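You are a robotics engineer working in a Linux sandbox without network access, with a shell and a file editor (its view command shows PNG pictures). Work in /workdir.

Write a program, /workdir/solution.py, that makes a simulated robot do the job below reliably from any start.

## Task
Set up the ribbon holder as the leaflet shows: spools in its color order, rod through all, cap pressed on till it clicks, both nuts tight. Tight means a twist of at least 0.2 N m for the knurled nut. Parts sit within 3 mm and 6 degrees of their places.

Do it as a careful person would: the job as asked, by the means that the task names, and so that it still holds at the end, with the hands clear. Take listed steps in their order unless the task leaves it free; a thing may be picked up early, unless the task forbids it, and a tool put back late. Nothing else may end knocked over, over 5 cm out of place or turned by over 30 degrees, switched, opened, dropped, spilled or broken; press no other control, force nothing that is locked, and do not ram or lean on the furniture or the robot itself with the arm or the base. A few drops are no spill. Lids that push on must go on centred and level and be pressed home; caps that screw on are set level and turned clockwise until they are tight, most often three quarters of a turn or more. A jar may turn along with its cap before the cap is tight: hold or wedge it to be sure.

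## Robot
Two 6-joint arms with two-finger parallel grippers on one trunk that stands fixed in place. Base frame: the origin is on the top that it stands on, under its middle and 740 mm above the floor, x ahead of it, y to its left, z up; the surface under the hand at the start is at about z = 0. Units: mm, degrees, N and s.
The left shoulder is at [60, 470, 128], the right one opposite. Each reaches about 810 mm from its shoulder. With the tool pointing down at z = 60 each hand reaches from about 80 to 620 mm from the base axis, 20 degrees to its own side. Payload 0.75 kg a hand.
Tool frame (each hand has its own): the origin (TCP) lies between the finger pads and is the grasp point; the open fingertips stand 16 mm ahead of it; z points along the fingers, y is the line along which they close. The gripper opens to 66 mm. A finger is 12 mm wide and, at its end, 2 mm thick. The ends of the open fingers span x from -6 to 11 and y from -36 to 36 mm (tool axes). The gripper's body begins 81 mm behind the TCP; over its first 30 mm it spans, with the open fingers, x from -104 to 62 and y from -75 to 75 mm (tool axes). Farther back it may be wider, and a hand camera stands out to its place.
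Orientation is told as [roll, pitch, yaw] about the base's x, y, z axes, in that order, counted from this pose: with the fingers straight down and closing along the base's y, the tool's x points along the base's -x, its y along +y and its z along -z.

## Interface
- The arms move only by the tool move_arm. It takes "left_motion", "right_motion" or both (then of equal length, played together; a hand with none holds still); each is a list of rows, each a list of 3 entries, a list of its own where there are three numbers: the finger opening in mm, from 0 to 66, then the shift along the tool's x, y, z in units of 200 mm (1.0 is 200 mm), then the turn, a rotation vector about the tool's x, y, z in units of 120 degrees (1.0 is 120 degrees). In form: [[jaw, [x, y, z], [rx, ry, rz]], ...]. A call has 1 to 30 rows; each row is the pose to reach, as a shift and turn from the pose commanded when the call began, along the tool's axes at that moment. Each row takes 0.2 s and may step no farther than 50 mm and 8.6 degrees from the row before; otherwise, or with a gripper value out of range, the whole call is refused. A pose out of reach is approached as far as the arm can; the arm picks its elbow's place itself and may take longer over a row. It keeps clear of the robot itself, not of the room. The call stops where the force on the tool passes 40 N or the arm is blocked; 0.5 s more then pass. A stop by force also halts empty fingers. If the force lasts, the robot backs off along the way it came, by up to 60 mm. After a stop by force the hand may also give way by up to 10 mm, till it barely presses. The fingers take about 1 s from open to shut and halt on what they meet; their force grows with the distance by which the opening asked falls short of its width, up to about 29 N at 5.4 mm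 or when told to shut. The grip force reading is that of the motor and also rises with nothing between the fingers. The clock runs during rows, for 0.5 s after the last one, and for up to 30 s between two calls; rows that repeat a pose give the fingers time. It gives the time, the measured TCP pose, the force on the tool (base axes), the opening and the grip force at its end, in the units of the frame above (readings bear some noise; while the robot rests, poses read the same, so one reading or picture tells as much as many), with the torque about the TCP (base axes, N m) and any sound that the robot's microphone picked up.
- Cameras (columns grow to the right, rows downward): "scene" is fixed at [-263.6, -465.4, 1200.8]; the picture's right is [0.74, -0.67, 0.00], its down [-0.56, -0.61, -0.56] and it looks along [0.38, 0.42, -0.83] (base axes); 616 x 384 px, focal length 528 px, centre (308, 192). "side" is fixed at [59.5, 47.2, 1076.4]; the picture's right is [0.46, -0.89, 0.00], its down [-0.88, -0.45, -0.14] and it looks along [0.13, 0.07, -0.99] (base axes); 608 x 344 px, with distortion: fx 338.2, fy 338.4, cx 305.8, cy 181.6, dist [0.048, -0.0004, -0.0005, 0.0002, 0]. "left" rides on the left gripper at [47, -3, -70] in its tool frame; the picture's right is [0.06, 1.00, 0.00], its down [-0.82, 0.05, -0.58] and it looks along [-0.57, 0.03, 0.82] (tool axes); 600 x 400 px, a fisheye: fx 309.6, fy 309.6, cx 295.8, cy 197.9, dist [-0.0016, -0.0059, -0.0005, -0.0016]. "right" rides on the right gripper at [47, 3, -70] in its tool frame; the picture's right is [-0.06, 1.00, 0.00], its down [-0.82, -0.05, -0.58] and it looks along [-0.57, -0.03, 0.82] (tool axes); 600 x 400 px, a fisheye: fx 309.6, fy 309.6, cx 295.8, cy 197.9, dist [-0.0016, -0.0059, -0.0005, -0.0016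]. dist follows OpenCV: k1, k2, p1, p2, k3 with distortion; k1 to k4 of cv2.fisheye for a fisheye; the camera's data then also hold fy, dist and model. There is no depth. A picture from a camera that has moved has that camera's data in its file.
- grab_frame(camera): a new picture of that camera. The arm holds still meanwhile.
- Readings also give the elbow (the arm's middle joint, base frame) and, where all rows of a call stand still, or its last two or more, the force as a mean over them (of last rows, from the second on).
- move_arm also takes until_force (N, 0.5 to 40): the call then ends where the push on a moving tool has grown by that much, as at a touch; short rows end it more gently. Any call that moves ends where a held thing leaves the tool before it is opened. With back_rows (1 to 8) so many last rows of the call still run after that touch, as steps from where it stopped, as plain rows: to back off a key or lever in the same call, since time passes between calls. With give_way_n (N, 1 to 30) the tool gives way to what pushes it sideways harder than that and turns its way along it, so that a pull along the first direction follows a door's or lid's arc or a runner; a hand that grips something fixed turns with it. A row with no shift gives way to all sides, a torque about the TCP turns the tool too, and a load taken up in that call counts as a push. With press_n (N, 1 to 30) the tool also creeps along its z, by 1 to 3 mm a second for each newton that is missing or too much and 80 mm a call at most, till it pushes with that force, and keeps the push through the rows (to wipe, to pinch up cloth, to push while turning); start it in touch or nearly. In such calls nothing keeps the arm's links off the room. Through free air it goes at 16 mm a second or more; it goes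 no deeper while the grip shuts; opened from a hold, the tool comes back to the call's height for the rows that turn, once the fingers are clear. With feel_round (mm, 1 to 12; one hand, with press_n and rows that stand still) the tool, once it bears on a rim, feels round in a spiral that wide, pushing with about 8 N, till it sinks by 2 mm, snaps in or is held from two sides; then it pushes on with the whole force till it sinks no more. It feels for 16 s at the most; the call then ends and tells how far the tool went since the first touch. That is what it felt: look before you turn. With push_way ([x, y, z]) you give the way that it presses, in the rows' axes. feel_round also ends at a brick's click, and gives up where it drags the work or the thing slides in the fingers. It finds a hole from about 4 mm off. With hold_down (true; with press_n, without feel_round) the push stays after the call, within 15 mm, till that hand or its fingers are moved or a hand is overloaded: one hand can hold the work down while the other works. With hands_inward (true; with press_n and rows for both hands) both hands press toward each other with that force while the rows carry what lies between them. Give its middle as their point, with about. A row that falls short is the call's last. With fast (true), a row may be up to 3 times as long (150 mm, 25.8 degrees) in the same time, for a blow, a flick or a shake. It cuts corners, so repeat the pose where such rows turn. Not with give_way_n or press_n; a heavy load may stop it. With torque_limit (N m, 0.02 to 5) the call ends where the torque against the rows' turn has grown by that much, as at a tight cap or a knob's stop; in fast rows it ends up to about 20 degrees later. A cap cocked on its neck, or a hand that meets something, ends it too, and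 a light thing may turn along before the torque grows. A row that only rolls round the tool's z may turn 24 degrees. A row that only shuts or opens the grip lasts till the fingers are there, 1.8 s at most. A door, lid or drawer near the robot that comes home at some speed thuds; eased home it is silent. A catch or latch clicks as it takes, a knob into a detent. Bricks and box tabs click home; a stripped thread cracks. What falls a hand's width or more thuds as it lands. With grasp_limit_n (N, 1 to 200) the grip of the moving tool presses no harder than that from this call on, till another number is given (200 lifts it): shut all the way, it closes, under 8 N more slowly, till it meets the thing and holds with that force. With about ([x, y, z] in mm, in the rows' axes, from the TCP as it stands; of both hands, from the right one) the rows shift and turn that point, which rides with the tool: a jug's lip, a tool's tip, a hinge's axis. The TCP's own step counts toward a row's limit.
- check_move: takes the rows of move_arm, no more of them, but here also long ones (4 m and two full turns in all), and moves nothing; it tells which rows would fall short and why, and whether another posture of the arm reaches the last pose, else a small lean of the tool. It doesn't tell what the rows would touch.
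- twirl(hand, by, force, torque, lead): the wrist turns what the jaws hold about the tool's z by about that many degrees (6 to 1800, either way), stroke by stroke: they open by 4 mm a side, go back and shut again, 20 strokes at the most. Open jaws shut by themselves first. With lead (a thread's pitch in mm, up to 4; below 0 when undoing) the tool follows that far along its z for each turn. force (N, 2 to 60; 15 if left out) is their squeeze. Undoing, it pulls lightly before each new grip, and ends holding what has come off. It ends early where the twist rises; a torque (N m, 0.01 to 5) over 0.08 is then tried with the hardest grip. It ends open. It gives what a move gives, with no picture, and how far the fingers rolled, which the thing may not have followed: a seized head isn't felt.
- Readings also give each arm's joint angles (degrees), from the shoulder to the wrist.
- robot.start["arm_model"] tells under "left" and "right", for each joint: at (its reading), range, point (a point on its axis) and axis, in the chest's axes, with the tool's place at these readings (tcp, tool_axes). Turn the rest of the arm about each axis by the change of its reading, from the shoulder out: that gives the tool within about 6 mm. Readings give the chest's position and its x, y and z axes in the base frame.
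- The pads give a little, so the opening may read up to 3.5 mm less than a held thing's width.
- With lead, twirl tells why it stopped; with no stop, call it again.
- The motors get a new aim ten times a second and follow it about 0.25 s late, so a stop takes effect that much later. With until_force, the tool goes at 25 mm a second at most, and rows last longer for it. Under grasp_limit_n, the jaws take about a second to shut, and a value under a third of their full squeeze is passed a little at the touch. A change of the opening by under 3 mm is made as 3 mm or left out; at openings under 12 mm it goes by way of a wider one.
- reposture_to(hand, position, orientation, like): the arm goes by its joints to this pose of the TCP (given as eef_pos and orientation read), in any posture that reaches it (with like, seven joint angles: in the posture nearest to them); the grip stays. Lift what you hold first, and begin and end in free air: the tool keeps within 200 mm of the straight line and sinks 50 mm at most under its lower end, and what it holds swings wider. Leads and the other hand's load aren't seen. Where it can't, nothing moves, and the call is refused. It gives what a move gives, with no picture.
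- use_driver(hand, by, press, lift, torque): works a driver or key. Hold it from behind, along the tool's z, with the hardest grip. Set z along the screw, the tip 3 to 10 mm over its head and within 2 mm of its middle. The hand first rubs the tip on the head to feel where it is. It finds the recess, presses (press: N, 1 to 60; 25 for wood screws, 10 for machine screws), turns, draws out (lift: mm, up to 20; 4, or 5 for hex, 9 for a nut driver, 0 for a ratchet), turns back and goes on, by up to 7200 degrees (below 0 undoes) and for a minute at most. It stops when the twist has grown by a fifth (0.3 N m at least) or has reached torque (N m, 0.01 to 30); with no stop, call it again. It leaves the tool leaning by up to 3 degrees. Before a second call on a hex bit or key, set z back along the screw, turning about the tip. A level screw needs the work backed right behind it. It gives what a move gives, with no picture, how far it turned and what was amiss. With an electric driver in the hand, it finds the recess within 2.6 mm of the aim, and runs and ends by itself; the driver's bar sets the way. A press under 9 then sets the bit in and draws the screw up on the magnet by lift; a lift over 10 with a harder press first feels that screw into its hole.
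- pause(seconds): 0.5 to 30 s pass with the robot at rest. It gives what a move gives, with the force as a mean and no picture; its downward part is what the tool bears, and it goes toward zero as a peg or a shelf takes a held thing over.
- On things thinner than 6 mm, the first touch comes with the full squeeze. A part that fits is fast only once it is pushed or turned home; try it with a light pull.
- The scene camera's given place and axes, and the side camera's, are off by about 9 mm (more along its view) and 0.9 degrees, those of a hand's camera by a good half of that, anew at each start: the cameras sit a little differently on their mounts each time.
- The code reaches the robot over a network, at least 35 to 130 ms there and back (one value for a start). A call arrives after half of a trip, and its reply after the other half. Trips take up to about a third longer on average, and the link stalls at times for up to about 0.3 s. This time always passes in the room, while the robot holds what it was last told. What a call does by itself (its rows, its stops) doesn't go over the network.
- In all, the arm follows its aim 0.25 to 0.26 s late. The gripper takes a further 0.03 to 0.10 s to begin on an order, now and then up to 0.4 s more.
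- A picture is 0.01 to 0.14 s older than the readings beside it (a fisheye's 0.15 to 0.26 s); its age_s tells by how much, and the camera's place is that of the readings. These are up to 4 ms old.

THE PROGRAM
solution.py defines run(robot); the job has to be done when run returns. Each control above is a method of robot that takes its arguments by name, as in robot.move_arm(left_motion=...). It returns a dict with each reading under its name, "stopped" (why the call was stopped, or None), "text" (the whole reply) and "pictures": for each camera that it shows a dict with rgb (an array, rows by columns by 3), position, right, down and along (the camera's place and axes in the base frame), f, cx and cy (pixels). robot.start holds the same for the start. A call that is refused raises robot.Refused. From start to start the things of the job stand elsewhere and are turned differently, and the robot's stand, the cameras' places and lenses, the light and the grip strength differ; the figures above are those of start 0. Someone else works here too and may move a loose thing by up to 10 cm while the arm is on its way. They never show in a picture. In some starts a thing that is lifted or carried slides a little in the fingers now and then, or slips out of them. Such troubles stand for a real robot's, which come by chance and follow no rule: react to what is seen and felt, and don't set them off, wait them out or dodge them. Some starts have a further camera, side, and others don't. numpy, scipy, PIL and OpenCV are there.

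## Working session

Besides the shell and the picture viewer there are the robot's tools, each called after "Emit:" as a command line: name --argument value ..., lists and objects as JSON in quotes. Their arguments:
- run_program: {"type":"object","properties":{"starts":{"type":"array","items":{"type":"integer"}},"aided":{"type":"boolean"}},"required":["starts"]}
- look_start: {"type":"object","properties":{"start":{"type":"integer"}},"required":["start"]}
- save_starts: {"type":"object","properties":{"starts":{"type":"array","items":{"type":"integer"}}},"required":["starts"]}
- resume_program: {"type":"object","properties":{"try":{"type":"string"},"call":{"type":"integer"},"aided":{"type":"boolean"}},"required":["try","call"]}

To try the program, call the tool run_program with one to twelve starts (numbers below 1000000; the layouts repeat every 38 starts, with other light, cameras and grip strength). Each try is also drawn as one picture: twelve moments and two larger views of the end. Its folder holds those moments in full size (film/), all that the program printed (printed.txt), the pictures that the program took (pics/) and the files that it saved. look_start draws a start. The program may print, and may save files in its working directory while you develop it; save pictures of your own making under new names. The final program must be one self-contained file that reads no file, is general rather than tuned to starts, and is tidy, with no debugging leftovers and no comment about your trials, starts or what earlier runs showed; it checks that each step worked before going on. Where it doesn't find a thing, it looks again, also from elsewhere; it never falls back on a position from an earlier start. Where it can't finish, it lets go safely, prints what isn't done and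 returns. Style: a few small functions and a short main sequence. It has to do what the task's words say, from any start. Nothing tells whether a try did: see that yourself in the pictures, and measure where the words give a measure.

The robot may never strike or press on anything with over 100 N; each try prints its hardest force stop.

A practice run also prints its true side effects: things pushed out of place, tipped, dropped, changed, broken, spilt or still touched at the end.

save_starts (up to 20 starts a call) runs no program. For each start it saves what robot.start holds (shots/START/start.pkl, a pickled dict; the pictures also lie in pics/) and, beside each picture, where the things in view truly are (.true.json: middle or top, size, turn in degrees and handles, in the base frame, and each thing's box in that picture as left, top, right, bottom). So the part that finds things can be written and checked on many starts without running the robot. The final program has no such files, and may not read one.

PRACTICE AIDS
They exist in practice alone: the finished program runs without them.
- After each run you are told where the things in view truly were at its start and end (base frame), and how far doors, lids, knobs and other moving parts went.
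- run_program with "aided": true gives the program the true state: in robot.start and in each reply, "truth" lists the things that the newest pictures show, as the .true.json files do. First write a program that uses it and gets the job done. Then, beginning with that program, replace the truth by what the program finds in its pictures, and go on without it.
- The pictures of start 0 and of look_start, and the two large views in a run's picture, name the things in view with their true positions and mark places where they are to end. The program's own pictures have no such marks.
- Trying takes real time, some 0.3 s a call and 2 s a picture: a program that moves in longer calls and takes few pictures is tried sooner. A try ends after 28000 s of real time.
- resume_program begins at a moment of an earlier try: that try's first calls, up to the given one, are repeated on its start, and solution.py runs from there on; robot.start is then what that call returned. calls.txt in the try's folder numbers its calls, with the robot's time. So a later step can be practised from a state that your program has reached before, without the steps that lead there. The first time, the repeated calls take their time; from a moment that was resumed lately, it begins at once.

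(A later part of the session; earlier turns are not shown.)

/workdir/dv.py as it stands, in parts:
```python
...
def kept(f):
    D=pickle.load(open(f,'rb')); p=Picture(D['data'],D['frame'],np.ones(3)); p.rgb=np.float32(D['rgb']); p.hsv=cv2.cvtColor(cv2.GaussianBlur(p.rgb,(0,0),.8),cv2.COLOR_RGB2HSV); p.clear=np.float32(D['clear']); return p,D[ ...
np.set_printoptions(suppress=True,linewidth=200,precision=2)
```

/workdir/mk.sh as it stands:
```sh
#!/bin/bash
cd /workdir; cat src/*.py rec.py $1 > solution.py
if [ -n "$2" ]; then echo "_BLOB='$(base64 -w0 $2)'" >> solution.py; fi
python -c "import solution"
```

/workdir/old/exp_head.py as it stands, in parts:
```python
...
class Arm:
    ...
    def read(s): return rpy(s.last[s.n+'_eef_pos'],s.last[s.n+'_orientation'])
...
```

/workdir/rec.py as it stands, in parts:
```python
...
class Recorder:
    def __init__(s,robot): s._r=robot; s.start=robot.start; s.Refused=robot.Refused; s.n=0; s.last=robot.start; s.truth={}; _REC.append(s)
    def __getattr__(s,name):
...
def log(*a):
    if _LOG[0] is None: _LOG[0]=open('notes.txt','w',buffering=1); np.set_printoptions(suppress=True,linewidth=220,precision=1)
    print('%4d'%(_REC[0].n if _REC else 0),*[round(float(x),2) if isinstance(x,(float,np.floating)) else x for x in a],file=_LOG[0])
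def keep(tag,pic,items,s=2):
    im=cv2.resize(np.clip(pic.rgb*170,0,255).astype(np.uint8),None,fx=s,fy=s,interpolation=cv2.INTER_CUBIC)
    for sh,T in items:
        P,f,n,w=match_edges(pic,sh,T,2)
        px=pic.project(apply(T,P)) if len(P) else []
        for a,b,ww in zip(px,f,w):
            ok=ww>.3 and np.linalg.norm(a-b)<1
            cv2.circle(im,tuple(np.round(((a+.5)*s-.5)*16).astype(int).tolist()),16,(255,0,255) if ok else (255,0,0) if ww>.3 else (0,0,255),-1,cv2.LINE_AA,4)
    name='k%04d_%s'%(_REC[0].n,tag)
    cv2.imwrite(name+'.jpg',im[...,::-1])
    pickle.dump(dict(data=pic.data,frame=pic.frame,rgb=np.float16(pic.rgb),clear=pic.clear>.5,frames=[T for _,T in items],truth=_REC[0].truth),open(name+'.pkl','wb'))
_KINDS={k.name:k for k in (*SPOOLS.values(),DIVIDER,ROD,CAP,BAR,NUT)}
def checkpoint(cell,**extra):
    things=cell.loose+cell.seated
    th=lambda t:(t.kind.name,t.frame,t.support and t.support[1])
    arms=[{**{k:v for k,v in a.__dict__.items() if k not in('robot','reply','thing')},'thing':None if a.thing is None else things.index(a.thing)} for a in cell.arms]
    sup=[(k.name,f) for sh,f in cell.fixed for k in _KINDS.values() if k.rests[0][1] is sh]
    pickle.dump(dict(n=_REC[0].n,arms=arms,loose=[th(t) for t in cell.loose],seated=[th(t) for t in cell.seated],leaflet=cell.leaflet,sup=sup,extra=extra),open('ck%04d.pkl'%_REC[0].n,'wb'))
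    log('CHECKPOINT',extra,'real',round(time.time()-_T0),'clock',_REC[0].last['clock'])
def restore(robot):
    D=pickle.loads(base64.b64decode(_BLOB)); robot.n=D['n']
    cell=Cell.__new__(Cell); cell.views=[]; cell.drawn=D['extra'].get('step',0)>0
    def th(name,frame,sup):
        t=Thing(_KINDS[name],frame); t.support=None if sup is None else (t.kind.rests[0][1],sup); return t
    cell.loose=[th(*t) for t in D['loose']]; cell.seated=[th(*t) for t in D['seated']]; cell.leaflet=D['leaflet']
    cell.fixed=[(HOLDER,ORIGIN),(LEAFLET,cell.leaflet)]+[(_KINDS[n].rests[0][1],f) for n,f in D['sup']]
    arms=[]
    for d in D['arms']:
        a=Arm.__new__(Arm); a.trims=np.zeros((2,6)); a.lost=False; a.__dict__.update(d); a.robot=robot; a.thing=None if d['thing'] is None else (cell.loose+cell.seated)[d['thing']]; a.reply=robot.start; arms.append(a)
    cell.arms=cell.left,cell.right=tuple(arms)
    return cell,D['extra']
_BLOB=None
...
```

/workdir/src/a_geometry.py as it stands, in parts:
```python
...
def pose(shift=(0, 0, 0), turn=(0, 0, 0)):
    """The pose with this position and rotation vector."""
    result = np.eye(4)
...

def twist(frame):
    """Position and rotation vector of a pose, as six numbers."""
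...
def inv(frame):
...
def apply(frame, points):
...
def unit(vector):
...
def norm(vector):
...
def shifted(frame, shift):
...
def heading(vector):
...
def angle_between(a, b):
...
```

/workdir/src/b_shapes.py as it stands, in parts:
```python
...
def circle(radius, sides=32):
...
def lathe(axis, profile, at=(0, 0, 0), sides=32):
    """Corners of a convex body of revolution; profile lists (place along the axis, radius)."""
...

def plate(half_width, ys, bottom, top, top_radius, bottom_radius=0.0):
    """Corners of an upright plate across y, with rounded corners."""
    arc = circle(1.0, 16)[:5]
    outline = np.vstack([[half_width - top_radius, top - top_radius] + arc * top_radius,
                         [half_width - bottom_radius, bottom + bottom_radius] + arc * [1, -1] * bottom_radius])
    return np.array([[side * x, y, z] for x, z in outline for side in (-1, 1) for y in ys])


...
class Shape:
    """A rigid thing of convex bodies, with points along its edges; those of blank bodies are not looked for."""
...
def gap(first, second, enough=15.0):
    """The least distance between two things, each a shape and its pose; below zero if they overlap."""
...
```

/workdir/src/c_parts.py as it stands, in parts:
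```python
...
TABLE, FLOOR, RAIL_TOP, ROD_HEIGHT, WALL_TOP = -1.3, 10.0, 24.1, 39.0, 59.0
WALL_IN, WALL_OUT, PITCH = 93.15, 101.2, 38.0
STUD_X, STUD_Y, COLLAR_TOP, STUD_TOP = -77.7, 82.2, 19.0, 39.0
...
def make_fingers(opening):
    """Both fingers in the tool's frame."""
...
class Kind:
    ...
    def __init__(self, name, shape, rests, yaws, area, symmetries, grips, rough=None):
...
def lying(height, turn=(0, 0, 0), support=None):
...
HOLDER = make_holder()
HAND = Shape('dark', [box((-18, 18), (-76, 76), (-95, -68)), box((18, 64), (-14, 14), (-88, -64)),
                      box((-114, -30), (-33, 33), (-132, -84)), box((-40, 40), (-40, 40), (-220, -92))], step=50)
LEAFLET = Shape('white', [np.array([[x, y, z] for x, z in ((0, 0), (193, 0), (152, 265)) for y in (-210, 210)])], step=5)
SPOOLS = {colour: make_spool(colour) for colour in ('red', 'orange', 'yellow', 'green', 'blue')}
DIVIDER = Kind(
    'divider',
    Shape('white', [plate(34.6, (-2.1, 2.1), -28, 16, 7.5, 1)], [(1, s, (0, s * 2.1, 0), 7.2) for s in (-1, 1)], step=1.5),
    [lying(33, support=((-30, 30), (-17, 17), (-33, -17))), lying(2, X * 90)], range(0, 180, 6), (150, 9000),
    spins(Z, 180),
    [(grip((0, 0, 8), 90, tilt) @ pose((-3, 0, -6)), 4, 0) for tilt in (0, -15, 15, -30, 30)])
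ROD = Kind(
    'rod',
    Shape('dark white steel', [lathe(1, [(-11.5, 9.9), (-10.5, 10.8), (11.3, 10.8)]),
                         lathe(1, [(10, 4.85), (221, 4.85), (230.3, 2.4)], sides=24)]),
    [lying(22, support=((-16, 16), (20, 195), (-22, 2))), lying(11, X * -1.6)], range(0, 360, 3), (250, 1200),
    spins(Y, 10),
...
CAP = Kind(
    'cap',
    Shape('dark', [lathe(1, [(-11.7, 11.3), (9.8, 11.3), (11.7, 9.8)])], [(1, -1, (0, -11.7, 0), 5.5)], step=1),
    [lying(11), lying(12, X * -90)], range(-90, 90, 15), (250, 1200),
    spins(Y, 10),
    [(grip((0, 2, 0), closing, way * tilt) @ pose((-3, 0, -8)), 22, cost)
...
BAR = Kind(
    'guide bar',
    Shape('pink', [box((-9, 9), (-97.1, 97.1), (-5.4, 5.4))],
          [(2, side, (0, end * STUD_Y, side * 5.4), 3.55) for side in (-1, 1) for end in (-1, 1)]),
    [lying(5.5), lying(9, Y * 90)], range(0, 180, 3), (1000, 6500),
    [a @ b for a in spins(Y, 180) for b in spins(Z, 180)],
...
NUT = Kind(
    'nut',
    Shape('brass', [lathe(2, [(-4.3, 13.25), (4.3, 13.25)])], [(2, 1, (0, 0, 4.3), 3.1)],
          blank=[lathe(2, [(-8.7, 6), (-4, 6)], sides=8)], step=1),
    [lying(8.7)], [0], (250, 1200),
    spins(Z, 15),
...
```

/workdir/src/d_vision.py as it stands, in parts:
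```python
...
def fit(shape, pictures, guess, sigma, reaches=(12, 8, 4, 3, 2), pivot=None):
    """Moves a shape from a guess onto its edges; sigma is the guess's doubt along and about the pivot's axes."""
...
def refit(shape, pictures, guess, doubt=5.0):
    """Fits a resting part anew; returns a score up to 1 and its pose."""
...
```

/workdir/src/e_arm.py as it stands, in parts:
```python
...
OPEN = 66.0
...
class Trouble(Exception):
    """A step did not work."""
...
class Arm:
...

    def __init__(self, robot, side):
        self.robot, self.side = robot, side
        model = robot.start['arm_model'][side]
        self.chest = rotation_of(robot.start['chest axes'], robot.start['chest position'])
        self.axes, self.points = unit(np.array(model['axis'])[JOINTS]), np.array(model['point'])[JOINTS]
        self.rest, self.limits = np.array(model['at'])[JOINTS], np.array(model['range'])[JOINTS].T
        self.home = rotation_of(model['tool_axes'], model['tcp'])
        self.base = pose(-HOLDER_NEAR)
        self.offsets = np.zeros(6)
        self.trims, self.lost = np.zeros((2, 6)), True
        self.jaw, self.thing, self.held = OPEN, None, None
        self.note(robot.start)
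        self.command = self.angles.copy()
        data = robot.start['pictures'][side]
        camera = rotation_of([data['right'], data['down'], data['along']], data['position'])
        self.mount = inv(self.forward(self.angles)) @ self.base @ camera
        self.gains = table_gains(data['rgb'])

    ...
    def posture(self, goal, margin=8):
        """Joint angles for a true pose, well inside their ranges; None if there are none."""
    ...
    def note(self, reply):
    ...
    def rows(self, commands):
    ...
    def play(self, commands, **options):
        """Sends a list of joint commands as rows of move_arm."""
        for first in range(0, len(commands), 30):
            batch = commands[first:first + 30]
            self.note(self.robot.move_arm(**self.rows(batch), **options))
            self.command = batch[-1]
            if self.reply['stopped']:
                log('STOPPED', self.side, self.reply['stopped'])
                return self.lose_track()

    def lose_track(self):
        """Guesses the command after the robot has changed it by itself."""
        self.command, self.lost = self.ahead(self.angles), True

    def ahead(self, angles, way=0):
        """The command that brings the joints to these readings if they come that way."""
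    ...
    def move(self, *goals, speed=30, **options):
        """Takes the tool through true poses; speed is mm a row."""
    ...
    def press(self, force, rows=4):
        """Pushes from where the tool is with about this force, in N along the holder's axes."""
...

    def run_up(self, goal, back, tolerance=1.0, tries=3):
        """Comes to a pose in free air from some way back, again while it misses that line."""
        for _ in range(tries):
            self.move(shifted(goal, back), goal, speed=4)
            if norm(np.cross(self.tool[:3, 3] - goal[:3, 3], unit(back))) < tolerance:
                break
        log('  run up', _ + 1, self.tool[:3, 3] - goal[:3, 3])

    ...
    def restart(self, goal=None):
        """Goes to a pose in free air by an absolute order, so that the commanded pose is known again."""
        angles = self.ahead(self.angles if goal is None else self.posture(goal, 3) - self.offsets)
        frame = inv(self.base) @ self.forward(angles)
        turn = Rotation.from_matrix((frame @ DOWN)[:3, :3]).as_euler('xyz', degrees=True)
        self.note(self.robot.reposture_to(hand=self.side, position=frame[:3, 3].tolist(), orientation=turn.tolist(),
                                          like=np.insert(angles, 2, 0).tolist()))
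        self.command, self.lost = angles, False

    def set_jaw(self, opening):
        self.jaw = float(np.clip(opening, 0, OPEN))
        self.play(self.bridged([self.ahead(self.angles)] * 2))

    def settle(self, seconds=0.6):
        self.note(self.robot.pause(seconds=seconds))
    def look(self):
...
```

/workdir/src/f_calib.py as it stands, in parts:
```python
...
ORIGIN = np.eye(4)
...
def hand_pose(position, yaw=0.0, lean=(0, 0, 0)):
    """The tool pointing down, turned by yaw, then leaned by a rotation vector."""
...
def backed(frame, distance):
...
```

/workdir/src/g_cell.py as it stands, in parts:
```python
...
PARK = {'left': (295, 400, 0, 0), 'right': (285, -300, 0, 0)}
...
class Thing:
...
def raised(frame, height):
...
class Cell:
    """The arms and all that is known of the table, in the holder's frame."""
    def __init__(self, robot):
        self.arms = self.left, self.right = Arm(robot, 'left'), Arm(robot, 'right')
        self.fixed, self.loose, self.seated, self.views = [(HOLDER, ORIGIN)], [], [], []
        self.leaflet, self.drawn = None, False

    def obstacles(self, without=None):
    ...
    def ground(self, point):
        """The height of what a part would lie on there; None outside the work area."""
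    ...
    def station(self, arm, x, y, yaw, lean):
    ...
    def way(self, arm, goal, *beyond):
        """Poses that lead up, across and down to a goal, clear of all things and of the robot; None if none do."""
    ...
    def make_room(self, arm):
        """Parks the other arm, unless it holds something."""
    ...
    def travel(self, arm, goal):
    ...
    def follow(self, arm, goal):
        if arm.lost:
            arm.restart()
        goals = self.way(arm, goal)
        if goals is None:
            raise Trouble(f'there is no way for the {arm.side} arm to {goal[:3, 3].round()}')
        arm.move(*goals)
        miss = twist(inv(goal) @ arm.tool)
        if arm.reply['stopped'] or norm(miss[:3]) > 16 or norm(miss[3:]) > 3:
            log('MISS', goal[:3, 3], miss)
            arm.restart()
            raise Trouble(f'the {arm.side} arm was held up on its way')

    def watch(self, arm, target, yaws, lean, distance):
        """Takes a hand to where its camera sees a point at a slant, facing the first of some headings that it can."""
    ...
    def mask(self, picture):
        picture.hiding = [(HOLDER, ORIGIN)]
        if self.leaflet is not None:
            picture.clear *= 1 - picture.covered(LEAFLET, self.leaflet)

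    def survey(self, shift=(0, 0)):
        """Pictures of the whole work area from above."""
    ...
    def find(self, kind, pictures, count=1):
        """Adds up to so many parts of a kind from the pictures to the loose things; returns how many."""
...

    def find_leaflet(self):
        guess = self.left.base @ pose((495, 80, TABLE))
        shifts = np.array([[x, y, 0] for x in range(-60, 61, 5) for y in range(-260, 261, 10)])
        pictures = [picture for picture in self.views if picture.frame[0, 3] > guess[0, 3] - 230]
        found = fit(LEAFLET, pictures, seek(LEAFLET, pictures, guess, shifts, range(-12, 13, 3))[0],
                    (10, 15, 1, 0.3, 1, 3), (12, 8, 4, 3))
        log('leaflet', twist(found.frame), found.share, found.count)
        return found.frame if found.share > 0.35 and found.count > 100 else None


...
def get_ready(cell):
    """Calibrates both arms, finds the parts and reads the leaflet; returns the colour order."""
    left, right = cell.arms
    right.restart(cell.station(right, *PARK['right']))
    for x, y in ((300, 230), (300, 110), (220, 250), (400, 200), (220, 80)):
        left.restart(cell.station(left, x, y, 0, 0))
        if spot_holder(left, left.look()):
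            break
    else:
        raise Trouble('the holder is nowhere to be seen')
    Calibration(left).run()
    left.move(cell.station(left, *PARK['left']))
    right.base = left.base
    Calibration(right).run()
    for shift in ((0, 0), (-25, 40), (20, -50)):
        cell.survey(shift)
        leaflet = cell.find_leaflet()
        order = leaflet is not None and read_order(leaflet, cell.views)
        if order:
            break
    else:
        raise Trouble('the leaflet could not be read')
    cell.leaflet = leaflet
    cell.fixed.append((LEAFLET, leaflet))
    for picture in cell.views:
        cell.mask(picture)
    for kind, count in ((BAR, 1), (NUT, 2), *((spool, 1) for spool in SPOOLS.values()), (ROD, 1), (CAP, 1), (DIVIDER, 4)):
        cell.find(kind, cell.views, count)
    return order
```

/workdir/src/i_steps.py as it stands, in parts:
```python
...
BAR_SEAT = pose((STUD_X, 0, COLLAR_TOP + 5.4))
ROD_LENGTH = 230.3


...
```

View /workdir/v/a.png

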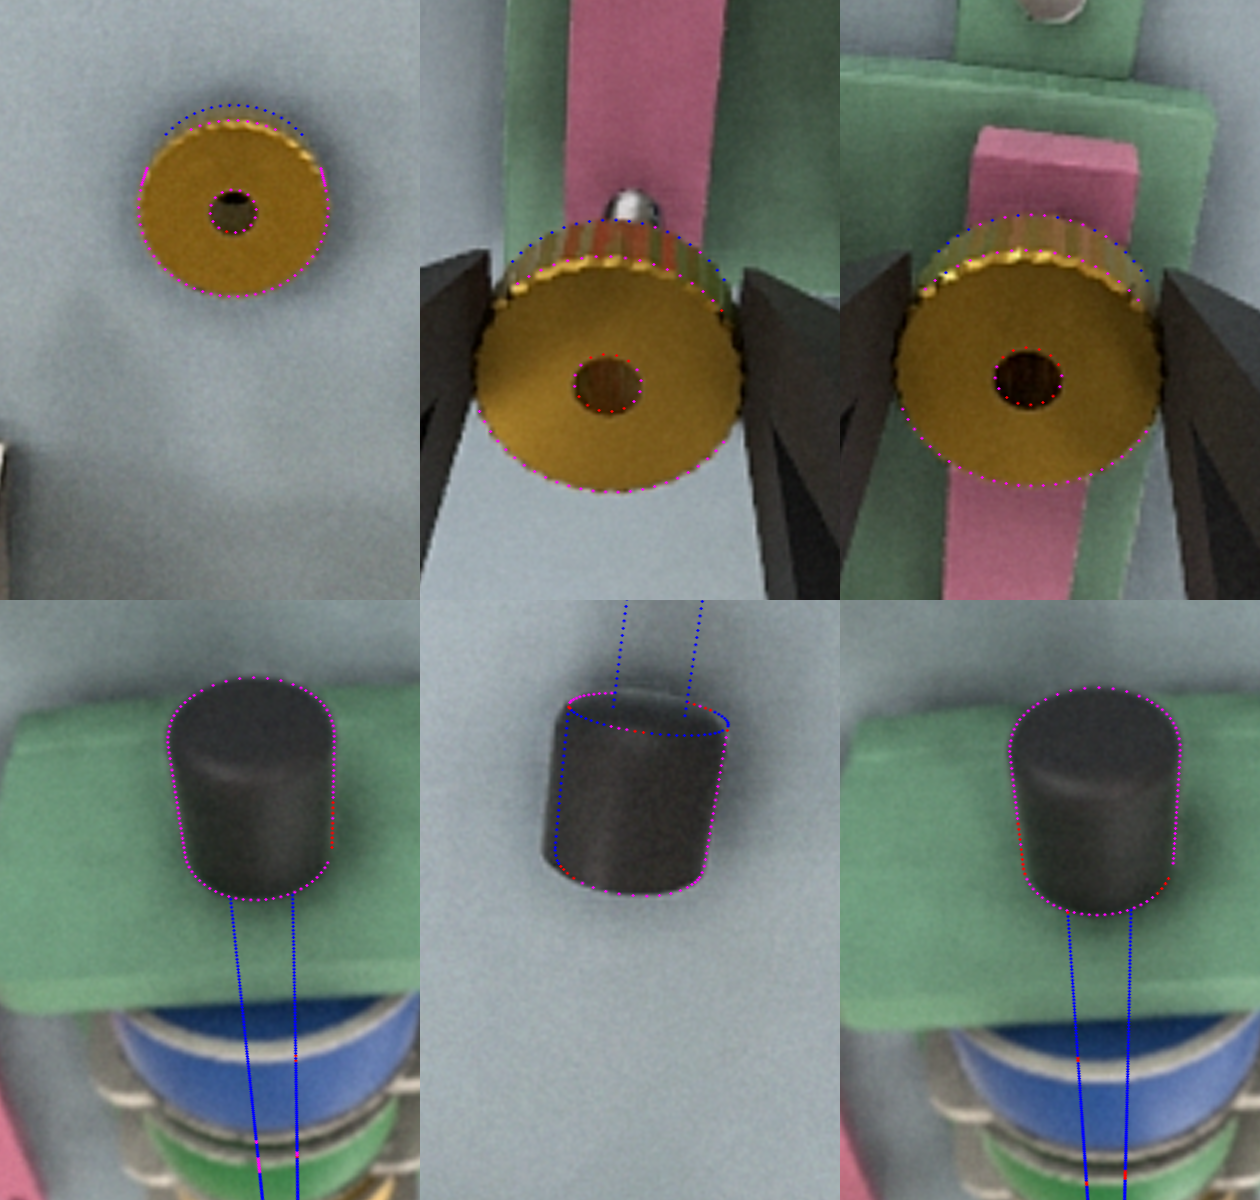

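```bash
cd /workdir && python - <<'E'
def sub(f,a,b):
    s=open(f).read(); assert s.count(a)==1,(f,a,s.count(a)); open(f,'w').write(s.replace(a,b))
sub('src/b_shapes.py','''def plate(''','''def rounded(end, radius, fillet):
    """The profile of a cylinder's end with a rounded edge."""
    return [(end - np.sign(end) * fillet * (1 - sin), radius - fillet * (1 - cos)) for cos, sin in circle(1.0, 12)[:4]]


def plate(''')
sub('src/c_parts.py',"""    Shape('dark white steel', [lathe(1, [(-11.5, 9.9), (-10.5, 10.8), (11.3, 10.8)]),
                         lathe(1, [(10, 4.85), (221, 4.85), (230.3, 2.4)], sides=24)]),""","""    Shape('dark white steel', [lathe(1, [*rounded(-12, 10.85, 2.2), (11.3, 10.85)]),
                               lathe(1, [(10, 4.85), (221, 4.85), (ROD_LENGTH, 2.4)], sides=24)]),""")
sub('src/c_parts.py',"""[lathe(1, [(-11.7, 11.3), (9.8, 11.3), (11.7, 9.8)])], [(1, -1, (0, -11.7, 0), 5.5)], step=1),
    [lying(11), lying(12, X * -90)]""","""[lathe(1, [(-11.5, 11.6), *rounded(11.5, 11.6, 4.1)])], [(1, -1, (0, -11.5, 0), 5.5)], step=1),
    [lying(11.3), lying(12, X * -90)]""")
sub('src/c_parts.py',"WALL_IN, WALL_OUT, PITCH = 93.15, 101.2, 38.0","WALL_IN, WALL_OUT, PITCH, ROD_LENGTH = 93.15, 101.2, 38.0, 230.3")
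sub('src/i_steps.py',"ROD_LENGTH = 230.3\n","")
E
cat > t45.py <<'E'
from dv import *
for f in sorted(glob.glob('runs/02[1-6]_start0/k04[3-7]*_[sc][eih]*.pkl')):
    p,fr=kept(f)
    if abs(fr[0][2,3]-11)<3 and abs(fr[0][1,3]-246)<10:
        for flip in (ORIGIN,pose(turn=Z*180)):
            s,T=refit(CAP.shape,[p],fr[0]@flip); g=fit(CAP.shape,[p],T,(1,1,1,1,1,3),(3,2)); print(f,round(s,2),twist(T)[:3],round(g.share,2),g.count)
E
python t45.py
```

```text
runs/021_start0/k0434_seen.pkl 0.7 [-38.86 244.38  11.24] 0.86 83
runs/021_start0/k0434_seen.pkl 0.43 [-38.37 242.68  11.51] 0.55 86
runs/022_start0/k0434_seen.pkl 0.71 [-38.82 244.33  11.14] 0.89 85
runs/022_start0/k0434_seen.pkl 0.42 [-38.4  242.7   11.42] 0.54 84
runs/023_start0/k0434_seen.pkl 0.7 [-38.5  244.52  11.29] 0.88 84
runs/023_start0/k0434_seen.pkl 0.39 [-38.03 242.77  11.43] 0.52 81
runs/024_start0/k0434_seen.pkl 0.69 [-38.63 244.44  11.18] 0.86 83
runs/024_start0/k0434_seen.pkl 0.38 [-38.15 242.68  11.26] 0.5 78
runs/026_start0/k0434_seen.pkl 0.67 [-38.95 245.89  11.87] 0.85 82
runs/026_start0/k0434_seen.pkl 0.43 [-38.22 243.44  12.17] 0.53 85
```

```bash
cd /workdir && python - <<'E'
def sub(f,a,b):
    s=open(f).read(); assert s.count(a)==1,(f,a,s.count(a)); open(f,'w').write(s.replace(a,b))
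f='src/e_arm.py'
sub(f,'''    def __init__(self, robot, side):
        self.robot, self.side = robot, side
''','''    def __init__(self, robot, side):
        self.robot, self.side, self.other = robot, side, None
''')
sub(f,'''        self.jaw, self.thing, self.held = OPEN, None, None
''','''        self.jaw, self.thing, self.held, self.width, self.snapped = OPEN, None, None, 0.0, False
''')
sub(f,'''        """Sends a list of joint commands as rows of move_arm."""
        for first in range(0, len(commands), 30):
            batch = commands[first:first + 30]
            self.note(self.robot.move_arm(**self.rows(batch), **options))
            self.command = batch[-1]
            if self.reply['stopped']:
                log('STOPPED', self.side, self.reply['stopped'])
                return self.lose_track()

    def lose_track(self):
        """Guesses the command after the robot has changed it by itself."""
        self.command, self.lost = self.ahead(self.angles), True
''','''        """Sends a list of joint commands as rows of move_arm, and minds that the hand keeps what it holds."""
        for first in range(0, len(commands), 30):
            batch = commands[first:first + 30]
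            self.note(self.robot.move_arm(**self.rows(batch), **options))
            self.command = batch[-1]
            self.snapped |= 'snap' in self.reply['text'] or 'click' in self.reply['text']
            if self.reply['stopped']:
                log('STOPPED', self.side, self.reply['stopped'])
                for arm in (self, self.other):
                    arm.lose_track(self.reply)
                break
        if self.thing and ('left the tool' in (self.reply['stopped'] or '') or self.opening < 0.4 * self.width):
            log('DROP', self.thing.kind.name, self.opening, self.width, twist(self.tool))
            thing, self.thing = self.thing, None
            raise Trouble(f'the {thing.kind.name} slipped out of the fingers')

    def lose_track(self, reply):
        """Guesses the command after the robot has changed it by itself."""
        self.note(reply)
        self.command, self.lost = self.ahead(self.angles), True
''')
sub(f,'''    def run_up(''','''    def spin(self, angle):
        """Turns the last joint alone."""
        angles = np.linspace(self.command[5], angle, int(abs(angle - self.command[5]) / 20) + 3)[1:]
        self.play([np.r_[self.command[:5], each] for each in angles])

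    def run_up(''')
sub(f,'''        self.note(self.robot.reposture_to(hand=self.side, position=frame[:3, 3].tolist(), orientation=turn.tolist(),
                                          like=np.insert(angles, 2, 0).tolist()))
        self.command, self.lost = angles, False
''','''        try:
            self.note(self.robot.reposture_to(hand=self.side, position=frame[:3, 3].tolist(), orientation=turn.tolist(),
                                              like=np.insert(angles, 2, 0).tolist()))
        except self.robot.Refused as refusal:
            log('RESTART REFUSED', refusal)
            return False
        self.command, self.lost = angles, False
        return True
''')
f='src/g_cell.py'
sub(f,'''        self.fixed, self.loose''','''        self.left.other, self.right.other = self.right, self.left
        self.fixed, self.loose''')
sub(f,'''        if arm.lost:
            arm.restart()
        goals''','''        if arm.lost and arm.tool[2, 3] > 40:
            arm.restart()
        goals''')
sub(f,'''            log('MISS', goal[:3, 3], miss)
            arm.restart()
''','''            log('MISS', goal[:3, 3], miss)
            arm.lost = True
''')
sub(f,'''        picture.hiding = [(HOLDER, ORIGIN)]
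        if self.leaflet''','''        picture.hiding = [(HOLDER, ORIGIN)] + [thing.body for thing in self.seated]
        if self.leaflet''')
sub(f,'''    def find_leaflet(self):''','''    def take_stock(self):
        """Finds in the last survey all parts that are not yet in their seats."""
        stale = [thing.support for thing in self.loose]
        self.fixed, self.loose = [body for body in self.fixed if not any(body is each for each in stale)], []
        for kind, count in PARTS.items():
            count -= sum(thing.kind is kind for thing in self.seated)
            if count:
                self.find(kind, self.views, count)

    def find_leaflet(self):''')
sub(f,'''    for kind, count in ((BAR, 1), (NUT, 2), *((spool, 1) for spool in SPOOLS.values()), (ROD, 1), (CAP, 1), (DIVIDER, 4)):
        cell.find(kind, cell.views, count)
''','''    cell.take_stock()
''')
open('src/c_parts.py','a').write('''PARTS = {BAR: 1, NUT: 2, **{spool: 1 for spool in SPOOLS.values()}, ROD: 1, CAP: 1, DIVIDER: 4}
''')
E
cat > src/h_handle.py <<'E'


# ---------------------------------------------------------------- picking and placing

STANDOFF = 45.0
Plan = namedtuple('Plan', 'cost arm hold width start goal')


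def jaw_for(width):
    return min(OPEN, round(width + 12))


def holds(cell, arm, thing, frame, grip):
    """The ways to have a thing in this grip at a pose, as (cost, the thing's pose), the cheapest first."""
    hold, width, _ = grip
    hand = (make_fingers(jaw_for(width)), HAND)
    frames = [frame @ symmetry for symmetry in thing.kind.symmetries]
    leans = [angle_between((each @ hold)[:3, 2], -Z) for each in frames]
    rated = []
    for index in np.argsort(leans):
        lean, tool = leans[index], frames[index] @ hold
        if lean > min([62] + [cost + 10 for cost, _ in rated]):
            break
        tools = tool, backed(tool, STANDOFF / 2), backed(tool, STANDOFF), shifted(tool, Z * STANDOFF)
        postures = [arm.posture(each) for each in tools[::3]]
        if all(angles is not None for angles in postures):
            room = min(cell.room([(shape, each) for shape in hand], thing) for each in tools)
            strain = max(0, 35 - postures[1][2]) + abs(postures[0][5]) / 20
            if room > 0.3:
                rated.append((lean + strain + 12 * max(0, 2.5 - room) + max(0, 8 - room), frames[index]))
    return sorted(rated, key=lambda each: each[0])


def plans(cell, thing, start, goal, arms=None):
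    """The ways in which one arm can take a thing from one pose to another, the cheapest first."""
    found = []
    for arm in arms or cell.arms:
        near = all(norm((frame[:3, 3] - arm.shoulder)[:2]) < 740 for frame in (start, goal))
        for grip in thing.kind.grips if near else ():
            ends = holds(cell, arm, thing, goal, grip)
            starts = holds(cell, arm, thing, start, grip) if ends else []
            found += [Plan(first + last + grip[2], arm, *grip[:2], begin, end)
                      for first, begin in starts[:6] for last, end in ends[:1]]
    return sorted(found, key=lambda plan: plan.cost)


def workable(cell, options):
    """The first plan for which the hand has a way to the thing; None if there is none."""
    for plan in options[:12]:
        tool = plan.start @ plan.hold
        cell.make_room(plan.arm)
        if cell.way(plan.arm, backed(tool, STANDOFF), tool):
            return plan
        log('  refused', plan.arm.side, twist(tool))
    return None


def approach(cell, thing, plan):
    """Brings the hand before a thing; returns its camera's picture."""
    if plan is None:
        raise Trouble(f'no hand can get at the {thing.kind.name}')
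    log('approach', thing.kind.name, plan.arm.side, 'cost', round(plan.cost), twist(plan.start @ plan.hold))
    cell.travel(plan.arm, backed(plan.start @ plan.hold, STANDOFF))
    return cell.look(plan.arm)


def shut_on(thing, plan, frame):
    """Goes in to a thing at a pose and grips it."""
    arm, tool = plan.arm, frame @ plan.hold
    arm.jaw = float(jaw_for(plan.width))
    arm.run_up(backed(tool, 22), -15 * tool[:3, 2], 1.5, 2)
    arm.move(tool, speed=5)
    if arm.reply['stopped'] or twist(inv(arm.tool) @ tool)[2] > 5:
        log('  short', twist(inv(arm.tool) @ tool), arm.force)
        raise Trouble(f'the fingers do not get round the {thing.kind.name}')
    arm.set_jaw(0)
    slip = twist(inv(arm.tool) @ tool)
    log('  closed', arm.opening, slip, arm.force, arm.reply[arm.side + '_grip_force'])
    if not max(0.5, plan.width - 4.5) < arm.opening < plan.width + 2:
        raise Trouble(f'the fingers missed the {thing.kind.name}')
    arm.thing, arm.width = thing, arm.opening
    arm.held = pose(slip[:3] * [1, 0, 1], slip[3:] * [0, 1, 0]) @ inv(plan.hold)


def pick(cell, thing, plan):
    """Looks at a loose thing from near by, grips it and lifts it."""
    picture = approach(cell, thing, plan)
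    score, thing.frame = refit(thing.kind.rough, [picture], plan.start)
    log('  seen', score, thing.frame[:3, 3] - plan.start[:3, 3], twist(thing.frame @ inv(plan.start))[3:])
    keep('seen', picture, [thing.body])
    if score < 0.2:
        raise Trouble(f'the {thing.kind.name} is not where it was')
    shut_on(thing, plan, thing.frame)
    if thing.kind is DIVIDER:
        draw_out(cell, plan.arm)
    thing.support = None
    plan.arm.move(shifted(plan.arm.tool, Z * 30), speed=8)


def draw_out(cell, arm):
    """Slides the dividers' block, by the divider in the hand, until the arm has room to take each of them."""
    normal = unit(arm.thing.frame[:3, 1] * [1, 1, 0])
    normal *= np.sign(normal @ (arm.thing.frame[:3, 3] - arm.shoulder))
    row = [thing for thing in cell.loose if thing.kind is DIVIDER and thing.support]
    for distance in range(0, 41, 4):
        if all(norm((thing.frame[:3, 3] + distance * normal - arm.shoulder)[:2]) > 175 for thing in row):
            break
    if distance and arm.thing.support and not cell.drawn:
        log('  draw', distance)
        start = arm.tool[:3, 3]
        arm.move(shifted(arm.tool, normal * (distance + 1)), speed=3, learn=False)
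        for thing in row:
            shift = normal * (normal @ (arm.tool[:3, 3] - start) - 1)
            thing.frame, thing.support[1][:] = shifted(thing.frame, shift), shifted(thing.support[1], shift)
        cell.drawn = True


def let_go(arm):
    """Opens the fingers and backs off; returns what they held."""
    thing, arm.thing = arm.thing, None
    if thing:
        thing.frame = arm.tool @ arm.held
    arm.set_jaw(max(arm.jaw, jaw_for(arm.opening)))
    arm.move(backed(arm.tool, STANDOFF), speed=10)
    arm.set_jaw(OPEN)
    return thing


def spots(cell, thing):
    """Poses in which a thing could lie on the table between the arms, the roomiest and handiest first."""
    rated = []
    for rest, support in thing.kind.rests:
        for x, y, yaw in np.mgrid[140:421:20, -120:121:30, 0:180:45].reshape(3, -1).T if support is None else ():
            frame = pose(apply(cell.left.base, (x, y, 0)) * [1, 1, 0] + Z * TABLE, Z * yaw) @ rest
            room = min(gap((thing.kind.shape, frame), other, 35) for other in cell.obstacles(thing))
            if room > 8 and cell.ground(frame[:3, 3]) == TABLE:
                rated.append((np.hypot(x - 240, 2 * y) / 10 + yaw / 45 - room, frame))
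        if rated:
            break
    return [frame for _, frame in sorted(rated, key=lambda each: each[0])]


def lay_down(cell, arm, frame):
    cell.travel(arm, shifted(frame, Z * 25) @ inv(arm.held))
    sight(cell, arm)
    tool = frame @ inv(arm.held)
    arm.move(shifted(tool, Z * 8), speed=4)
    arm.move(shifted(tool, -Z), speed=3, learn=False)
    log('  laid', miss_of(arm, frame), arm.force)
    let_go(arm)


def fetch(cell, thing, seat):
    """Gets a thing into a hand that can seat it, by way of the table if need be; returns the plan."""
    options = plans(cell, thing, thing.frame, seat)
    plan = workable(cell, [plan for plan in options if plan.cost < 90])
    if plan is None:
        for spot in spots(cell, thing)[:12]:
            relay = plans(cell, thing, spot, seat) and workable(cell, plans(cell, thing, thing.frame, spot))
            if relay:
                pick(cell, thing, relay)
                lay_down(cell, relay.arm, relay.goal)
                options = plans(cell, thing, thing.frame, seat)
                break
        plan = workable(cell, options)
    pick(cell, thing, plan)
    return plan


def miss_of(arm, frame):
    """How far the held thing is from a pose: shift and turn, along the holder's axes."""
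    now = arm.tool @ arm.held
    return np.r_[now[:3, 3] - frame[:3, 3], twist(now @ inv(frame))[3:]]


def sight_holder(cell, arm, picture):
    """The holder's pose as the arm that took a picture has to take it."""
    others = [thing.body for thing in cell.seated]
    picture.hiding = others + [(each.thing.kind.shape, each.tool @ each.held) for each in cell.arms if each.thing]
    holder = fit(HOLDER, [picture], ORIGIN, (1.5, 1.5, 1.5, 0.3, 0.3, 0.3), (8, 4, 3, 2), pose(arm.tool[:3, 3]))
    log('  holder', holder.share, holder.count, twist(holder.frame @ pose(arm.tool[:3, 3])) - np.r_[arm.tool[:3, 3], 0, 0, 0])
    picture.hiding = others + [(HOLDER, holder.frame)]
    return holder.frame if holder.count > 25 else ORIGIN


def sight(cell, arm):
    """Finds how the thing sits in the fingers; returns the holder's pose as the arm has to take it."""
    picture, shape = cell.look(arm), arm.thing.kind.shape
    found = fit(shape, [picture], arm.tool @ arm.held, (2, 0.5, 2, 1, 4, 1), (12, 8, 4, 3, 2), arm.tool)
    log('  sight', found.share, found.count, twist(inv(arm.tool) @ found.frame @ inv(arm.held)))
    arm.held = inv(arm.tool) @ found.frame
    holder = sight_holder(cell, arm, picture)
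    keep('sight', picture, [(shape, found.frame), (HOLDER, holder)])
    return holder


def sits(kind, pictures, seat):
    """Whether the pictures show a part in its seat."""
    found = fit(kind.shape, pictures, seat, (2, 2, 2, 3, 3, 3), (8, 4, 3, 2))
    miss = twist(inv(seat) @ found.frame)
    log('  check', kind.name, found.share, found.count, found.frame[:3, 3] - seat[:3, 3], twist(found.frame @ inv(seat))[3:])
    keep('check', pictures[0], [(kind.shape, found.frame)])
    return found.share > 0.25 and norm(miss[:3]) < 5
E
cat > src/i_steps.py <<'E'


# ---------------------------------------------------------------- the steps

ROD_SEAT = pose((0, -WALL_OUT - 11.4, ROD_HEIGHT))
CAP_SEAT = pose((0, WALL_OUT + 12, ROD_HEIGHT))
BAR_SEAT = pose((STUD_X, 0, COLLAR_TOP + 5.4))
NUT_HEIGHT, NUT_TRAVEL = 38.5, 6.0
TIGHT, FREE_TWIST = 0.38, 0.1  # N m: the twist to reach, and the most that the wrist's own friction adds to it
# sideways shifts to try, in this order, where something does not go in
SEARCH = np.array([(0, 0), (0, 0), (0, 1), (0, -1), (1, 0), (-1, 0), (0, 2), (0, -2), (1, 1), (-1, -1), (1, -1), (-1, 1)])


def lower(arm, place, heights):
    """Lowers the held thing through heights over its place; returns whether nothing held it up."""
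    for height in heights:
        arm.move(shifted(place, Z * height) @ inv(arm.held), speed=3, learn=False)
        log('  going', height, miss_of(arm, place), arm.force)
        if miss_of(arm, place)[2] > height + 3.3:
            return False
    return True


def set_in(cell, arm, seat):
    """Lowers a divider, a spool or the bar into its seat; returns the holder's pose for the arm."""
    depth = {DIVIDER: 14, BAR: 20}.get(arm.thing.kind, 48)
    cell.travel(arm, shifted(seat, Z * (depth + 14)) @ inv(arm.held))
    for x, y in SEARCH:
        aim = shifted(sight(cell, arm) @ seat, (x, y, 0))
        arm.run_up(shifted(aim, Z * (depth + 4)) @ inv(arm.held), Z * 10, 1.0, 3)
        if lower(arm, aim, [*range(depth - 6, 0, -8), -1]):
            holder = sight(cell, arm)
            aim = place = holder @ seat
            for _ in range(4):
                if abs(miss_of(arm, place)[1]) < 1:
                    break
                aim = shifted(aim, -Y * 0.4 * miss_of(arm, aim)[1])
                lower(arm, aim, (6, -1))
            log('  down', miss_of(arm, place), arm.force)
            if miss_of(arm, place)[2] < 2.5:
                return holder
        arm.move(shifted(aim, Z * (depth + 14)) @ inv(arm.held), speed=4, learn=False)
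    raise Trouble(f'the {arm.thing.kind.name} does not go in')


def sight_rod(cell, arm):
    """Finds the rod in the hand, with the other hand's camera on its tip; returns the holder's pose for this arm."""
    pictures = [cell.look(each) for each in (arm, arm.other)]
    holders = [sight_holder(cell, each, picture) for each, picture in zip((arm, arm.other), pictures)]
    pictures[1].hiding = pictures[0].hiding
    pictures[1].frame = holders[0] @ inv(holders[1]) @ pictures[1].frame
    guesses = [arm.tool @ pose(turn=Y * droop) @ arm.held for droop in np.arange(-9, 6, 0.75)]
    fits = [fit(ROD.shape, pictures, guess, (1, 0.5, 1, 1, 2, 1), (5, 4, 3, 2), arm.tool) for guess in guesses]
    log('  counts', [each.count for each in fits])
    found = max(fits, key=lambda each: each.count)
    log('  rod', found.share, found.count, twist(inv(arm.tool) @ found.frame @ inv(arm.held)), 'tip', apply(inv(holders[0]) @ found.frame, Y * ROD_LENGTH))
    keep('roda', pictures[0], [(ROD.shape, found.frame), (HOLDER, holders[0])])
    keep('rodb', pictures[1], [(ROD.shape, found.frame), (HOLDER, holders[0])])
    arm.held = inv(arm.tool) @ found.frame
    return holders[0]


def rod_tool(arm, place, tip):
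    """The tool's pose that holds the rod in line with its place, with its tip at this y."""
    return place @ pose(Y * (tip - ROD_LENGTH - ROD_SEAT[1, 3])) @ inv(arm.held)


def feed(arm, place, tips):
    """Pushes the rod's tip on to one y after another; returns whether nothing held it up."""
    for tip in tips:
        tool = rod_tool(arm, place, tip)
        arm.move(tool, speed=4, learn=False)
        log('  feed', tip, miss_of(arm, tool @ arm.held), arm.force)
        if tool[1, 3] - arm.tool[1, 3] > 3.3:
            return False
    return True


def thread_rod(cell, arm, seat):
    """Pushes the rod through both walls and all between; returns the holder's pose for the arm."""
    cell.travel(arm, shifted(rod_tool(arm, seat, -WALL_OUT - 20), Z * 8))
    cell.watch(arm.other, (0, -WALL_OUT - 25, ROD_HEIGHT), (0, -15, 15, -30), 37, 80)
    arm.run_up(rod_tool(arm, sight_rod(cell, arm) @ seat, -WALL_OUT - 8), -10 * Y)
    for x, z in SEARCH * 1.5:
        holder = sight_rod(cell, arm)
        place = shifted(holder @ seat, (x, 0, z))
        arm.run_up(rod_tool(arm, place, -WALL_OUT - 4), -10 * Y, 1.2)
        if feed(arm, place, (-WALL_OUT + 6, -WALL_OUT + 14)):
            break
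        feed(arm, place, [-WALL_OUT - 8])
    else:
        raise Trouble('the rod does not go into the holder')
    cell.follow(arm.other, cell.station(arm.other, *PARK[arm.other.side]))
    pivot = holder @ pose((0, -WALL_IN, ROD_HEIGHT - 0.5))
    for edge in (-59, -21, 17, 55, WALL_IN):
        for x, z in SEARCH * 4 / (edge + WALL_IN):
            place = pivot @ pose(turn=np.degrees([z, 0, -x])) @ pose((0, WALL_IN, -ROD_HEIGHT)) @ seat
            feed(arm, place, [edge - 8])
            if feed(arm, place, (edge + 6, edge + 13)):
                break
        else:
            raise Trouble('the rod does not go through')
    feed(arm, holder @ seat, [ROD_SEAT[1, 3] + ROD_LENGTH + 1.5])
    return holder


def back_rod(cell, arm):
    """Takes hold of the head of the rod in the holder."""
    rod = next(thing for thing in cell.seated if thing.kind is ROD)
    plan = workable(cell, plans(cell, rod, ROD_SEAT, ROD_SEAT, [arm]))
    shut_on(rod, plan, sight_holder(cell, arm, approach(cell, rod, plan)) @ plan.start)


def press_cap(cell, arm, seat):
    """Presses the cap on until it clicks, while the other hand backs the rod; returns the holder's pose."""
    cell.travel(arm, shifted(seat, Y * 32) @ inv(arm.held))
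    back_rod(cell, arm.other)
    arm.snapped = False
    for x, z in SEARCH[:8] * 1.2:
        holder = sight(cell, arm)
        place = shifted(holder @ seat, (x, 0, z))
        tool = place @ inv(arm.held)
        arm.run_up(shifted(tool, Y * 21), Y * 10)
        arm.move(shifted(tool, Y * 10), speed=3, learn=False)
        log('  cap on', miss_of(arm, place), arm.force)
        if miss_of(arm, place)[1] < 13.5:
            arm.move(shifted(tool, Y * 2), speed=3, learn=False)
            for force in range(8, 37, 4):
                arm.other.press(Y * min(force + 8, 30))
                arm.press(-Y * force)
                log('  cap', force, miss_of(arm, place), arm.force, 'other', arm.other.tool[:3, 3], arm.other.force)
                if arm.snapped or arm.reply['stopped']:
                    break
            arm.set_jaw(0)
            arm.other.set_jaw(0)
        if arm.snapped:
            let_go(arm.other)
            return holder
        arm.move(shifted(tool, Y * 32), speed=3, learn=False)
    raise Trouble('the cap does not click on')


def stand_nut(cell, arm, seat):
    """Stands the held nut on the tip of its stud; returns the holder's pose for the arm."""
    cell.travel(arm, shifted(seat, Z * (NUT_TRAVEL + 17)) @ inv(arm.held))
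    for x, y in SEARCH * 0.8:
        holder = sight(cell, arm)
        aim = shifted(holder @ seat, (x, y, NUT_TRAVEL))
        arm.run_up(shifted(aim, Z * 7) @ inv(arm.held), Z * 10, 0.6, 4)
        lower(arm, aim, [-1.5])
        if miss_of(arm, aim)[2] < 1.6:
            return holder
        arm.move(shifted(aim, Z * 17) @ inv(arm.held), speed=4, learn=False)
    raise Trouble('the nut does not go on its stud')


def regrip_nut(cell, arm, place, height):
    """Winds the wrist back and grips the nut anew; returns how far it still is above its seat."""
    arm.set_jaw(38)
    arm.spin(160)
    tool = hand_pose(place[:3, 3] + Z * (height + 11), heading(-arm.tool[:3, 0]))
    arm.run_up(tool, Z * 8, 0.8, 4)
    picture = cell.look(arm)
    found = fit(NUT.shape, [picture], shifted(place, Z * height), (1, 1, 3, 1, 1, 1), (12, 8, 4, 3, 2))
    log('  nut', found.share, found.count, found.frame[:3, 3] - place[:3, 3])
    if found.share < 0.35 or found.frame[2, 3] - place[2, 3] > NUT_TRAVEL + 2:
        keep('nut', picture, [(NUT.shape, found.frame)])
        raise Trouble('the nut is not on its stud')
    arm.set_jaw(0)
    arm.press(-Z * 5, 2)
    return found.frame[2, 3] - place[2, 3]


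def tighten(arm):
    """Turns the nut step by step until it is tight, the fingers slide or the wrist is spent; returns the twist."""
    most, hard_steps = 0.0, 0
    while most < TIGHT and hard_steps < 9 and arm.command[5] > -155 and not arm.reply['stopped']:
        hard_steps += most > 2 * FREE_TWIST
        arm.spin(arm.command[5] - (4 if hard_steps else 9))
        most = max(most, arm.torque[2])
        log('    turn', arm.angles[5], arm.tool[:3, 3], arm.force, arm.torque * 10, arm.opening) if most > 0.15 else 0
    return most


def screw_nut(cell, arm, seat):
    """Runs a nut down its stud and tightens it; returns the holder's pose for the arm."""
    holder = stand_nut(cell, arm, seat)
    nut, arm.thing = arm.thing, None
    height, twists = NUT_TRAVEL, []
    for _ in range(16):
        height = regrip_nut(cell, arm, holder @ seat, height)
        if height > 1.6:
            arm.spin(-160)
            height -= 0.9
        else:
            twists.append(tighten(arm))
            log('  twists', twists)
            if twists[-1] >= TIGHT or sum(twist > 0.2 + FREE_TWIST for twist in twists) > 1:
                arm.set_jaw(38)
                arm.spin(0)
                return holder
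            height = max(0.0, height - 0.8)
    raise Trouble('the nut does not get tight')
E
cat > src/j_main.py <<'E'


# ---------------------------------------------------------------- the job

SURVEY_SHIFTS = ((0, 0), (-25, 40), (20, -50))


def free_hand(cell, arm):
    """Takes an empty hand away from whatever it was at."""
    if arm.thing is None or arm.thing in cell.seated:
        if arm.jaw < OPEN:
            let_go(arm)
        arm.move(raised(arm.tool, min(arm.tool[2, 3] + 40, 110)), speed=10)


def install(cell, kind, seat, action):
    """Gets a part into its seat; after a mishap it frees the hands, looks over the table and starts anew."""
    for attempt in range(7):
        try:
            if not any(arm.thing for arm in cell.arms):
                things = [thing for thing in cell.loose if thing.kind is kind]
                if not things:
                    raise Trouble(f'no {kind.name} is to be seen')
                thing = max(things, key=lambda each: norm(each.frame[:3, 3] - cell.left.shoulder))
                plan = fetch(cell, thing, seat)
            holder = action(cell, plan.arm, plan.goal)
            let_go(plan.arm)
            if not sits(kind, [cell.look(plan.arm)], holder @ plan.goal):
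                log('NOT SEATED')
            thing.frame = plan.goal
            cell.loose.remove(thing)
            return cell.seated.append(thing)
        except Trouble as trouble:
            log('TROUBLE', trouble)
            last = trouble
            for arm in cell.arms:
                free_hand(cell, arm)
            if any(arm.thing for arm in cell.arms):
                raise
            cell.survey(SURVEY_SHIFTS[attempt % 3])
            for picture in cell.views:
                keep('survey', picture, [], 1)
            cell.take_stock()
    raise last


def steps(order):
    """The job's steps in their order, as (kind of part, its seat, how it gets there)."""
    return [*((DIVIDER, pose((0, slot * PITCH, 38)), set_in) for slot in (-1.5, -0.5, 0.5, 1.5)),
            *((SPOOLS[colour], pose((0, (2 - bay) * PITCH, 38)), set_in) for bay, colour in enumerate(order)),
            (ROD, ROD_SEAT, thread_rod), (CAP, CAP_SEAT, press_cap), (BAR, BAR_SEAT, set_in),
            *((NUT, pose((STUD_X, side * STUD_Y, NUT_HEIGHT)), screw_nut) for side in (-1, 1))]
E
sed -i '1i from collections import namedtuple' src/a_geometry.py
cat > exp6.py <<'E'
_MOVES=[]
def run(robot):
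    robot=Recorder(robot)
    try:
        if _BLOB: cell,extra=restore(robot); order=extra['order']; first=extra['step']
        else:
            cell=Cell(robot); order=get_ready(cell); first=0; checkpoint(cell,order=order,step=0)
        for i,step in list(enumerate(steps(order)))[first:]:
            install(cell,*step); checkpoint(cell,order=order,step=i+1)
        for arm in cell.arms: cell.follow(arm,cell.station(arm,*PARK[arm.side]))
        print('DONE')
    except Exception as e: log(traceback.format_exc()); print('FAILED',repr(e))
E
python - <<'E'
s=open('/workdir/rec.py').read()
s=s.replace("if k not in('robot','reply','thing')","if k not in('robot','reply','thing','other')")
s=s.replace("a.trims=np.zeros((2,6)); a.lost=False;","a.width=0; a.snapped=False;")
s=s.replace("    return cell,D['extra']","    cell.left.other,cell.right.other=cell.right,cell.left\n    return cell,D['extra']")
s=s.replace("t=Thing(_KINDS[name],frame); t.support=None if sup is None else (t.kind.rests[0][1],sup); return t","t=Thing(_KINDS[name],frame); t.support=None if sup is None else next((b for b in cell.fixed if b[1] is sup),None); return t")
s=s.replace("""    cell.loose=[th(*t) for t in D['loose']]; cell.seated=[th(*t) for t in D['seated']]; cell.leaflet=D['leaflet']
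    cell.fixed=[(HOLDER,ORIGIN),(LEAFLET,cell.leaflet)]+[(_KINDS[n].rests[0][1],f) for n,f in D['sup']]
""","""    cell.leaflet=D['leaflet']; cell.fixed=[(HOLDER,ORIGIN),(LEAFLET,cell.leaflet)]+[(_KINDS[n].rests[0][1],f) for n,f in D['sup']]
    cell.loose=[th(*t) for t in D['loose']]; cell.seated=[th(*t) for t in D['seated']]
""")
s=s.replace("name='k%04d_%s'%(_REC[0].n,tag)","_KEPT[0]+=1; name='k%04d_%s'%(_REC[0].n,tag+('%d'%_KEPT[0] if tag=='survey' else ''))")
s=s.replace("rgb=np.float16(pic.rgb),","gain=np.median(pic.rgb[::9,::9].reshape(-1,3)/(pic.data['rgb'][::9,::9].reshape(-1,3)+1e-3),0),").replace("clear=pic.clear>.5","clear=np.packbits(pic.clear>.5),hiding=[f for _,f in pic.hiding]")
s=s.replace("s.Refused=robot.Refused;","s.Refused=robot.Refused; s.t={};")
open('/workdir/rec.py','w').write(s)
s=open('/workdir/dv.py').read()
s=s.replace("p.rgb=np.float32(D['rgb']);","p.rgb=np.float32(D['rgb'] if 'rgb' in D else D['data']['rgb']*D['gain']);").replace("p.clear=np.float32(D['clear'])","p.clear=np.float32(D['clear'] if 'rgb' in D else np.unpackbits(D['clear']).reshape(400,600))")
s+="\ndef keep(*a,**k): pass\n"
open('/workdir/dv.py','w').write(s)
E
./mk.sh exp6.py runs/021_start0/ck0373.pkl 2>&1 | tail -3; ls runs/018_start0/ck* runs/021_start0/ck*; df -h /workdir | tail -1; du -sh runs
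```

```text
base64: runs/021_start0/ck0373.pkl: No such file or directory
runs/018_start0/ck0373.pkl
runs/021_start0/ck0427.pkl
/dev/vda        252G  3.3G   78G   4% /
1.6G	runs
```

```bash
cd /workdir && sed -i 's/aim = shifted(aim, -Y \* 0.4 \* miss_of(arm, aim)\[1\])/aim = shifted(aim, -Y * 0.5 * miss_of(arm, place)[1])/' src/i_steps.py && ./mk.sh exp6.py runs/018_start0/ck0373.pkl
```

```text
(no output)
```

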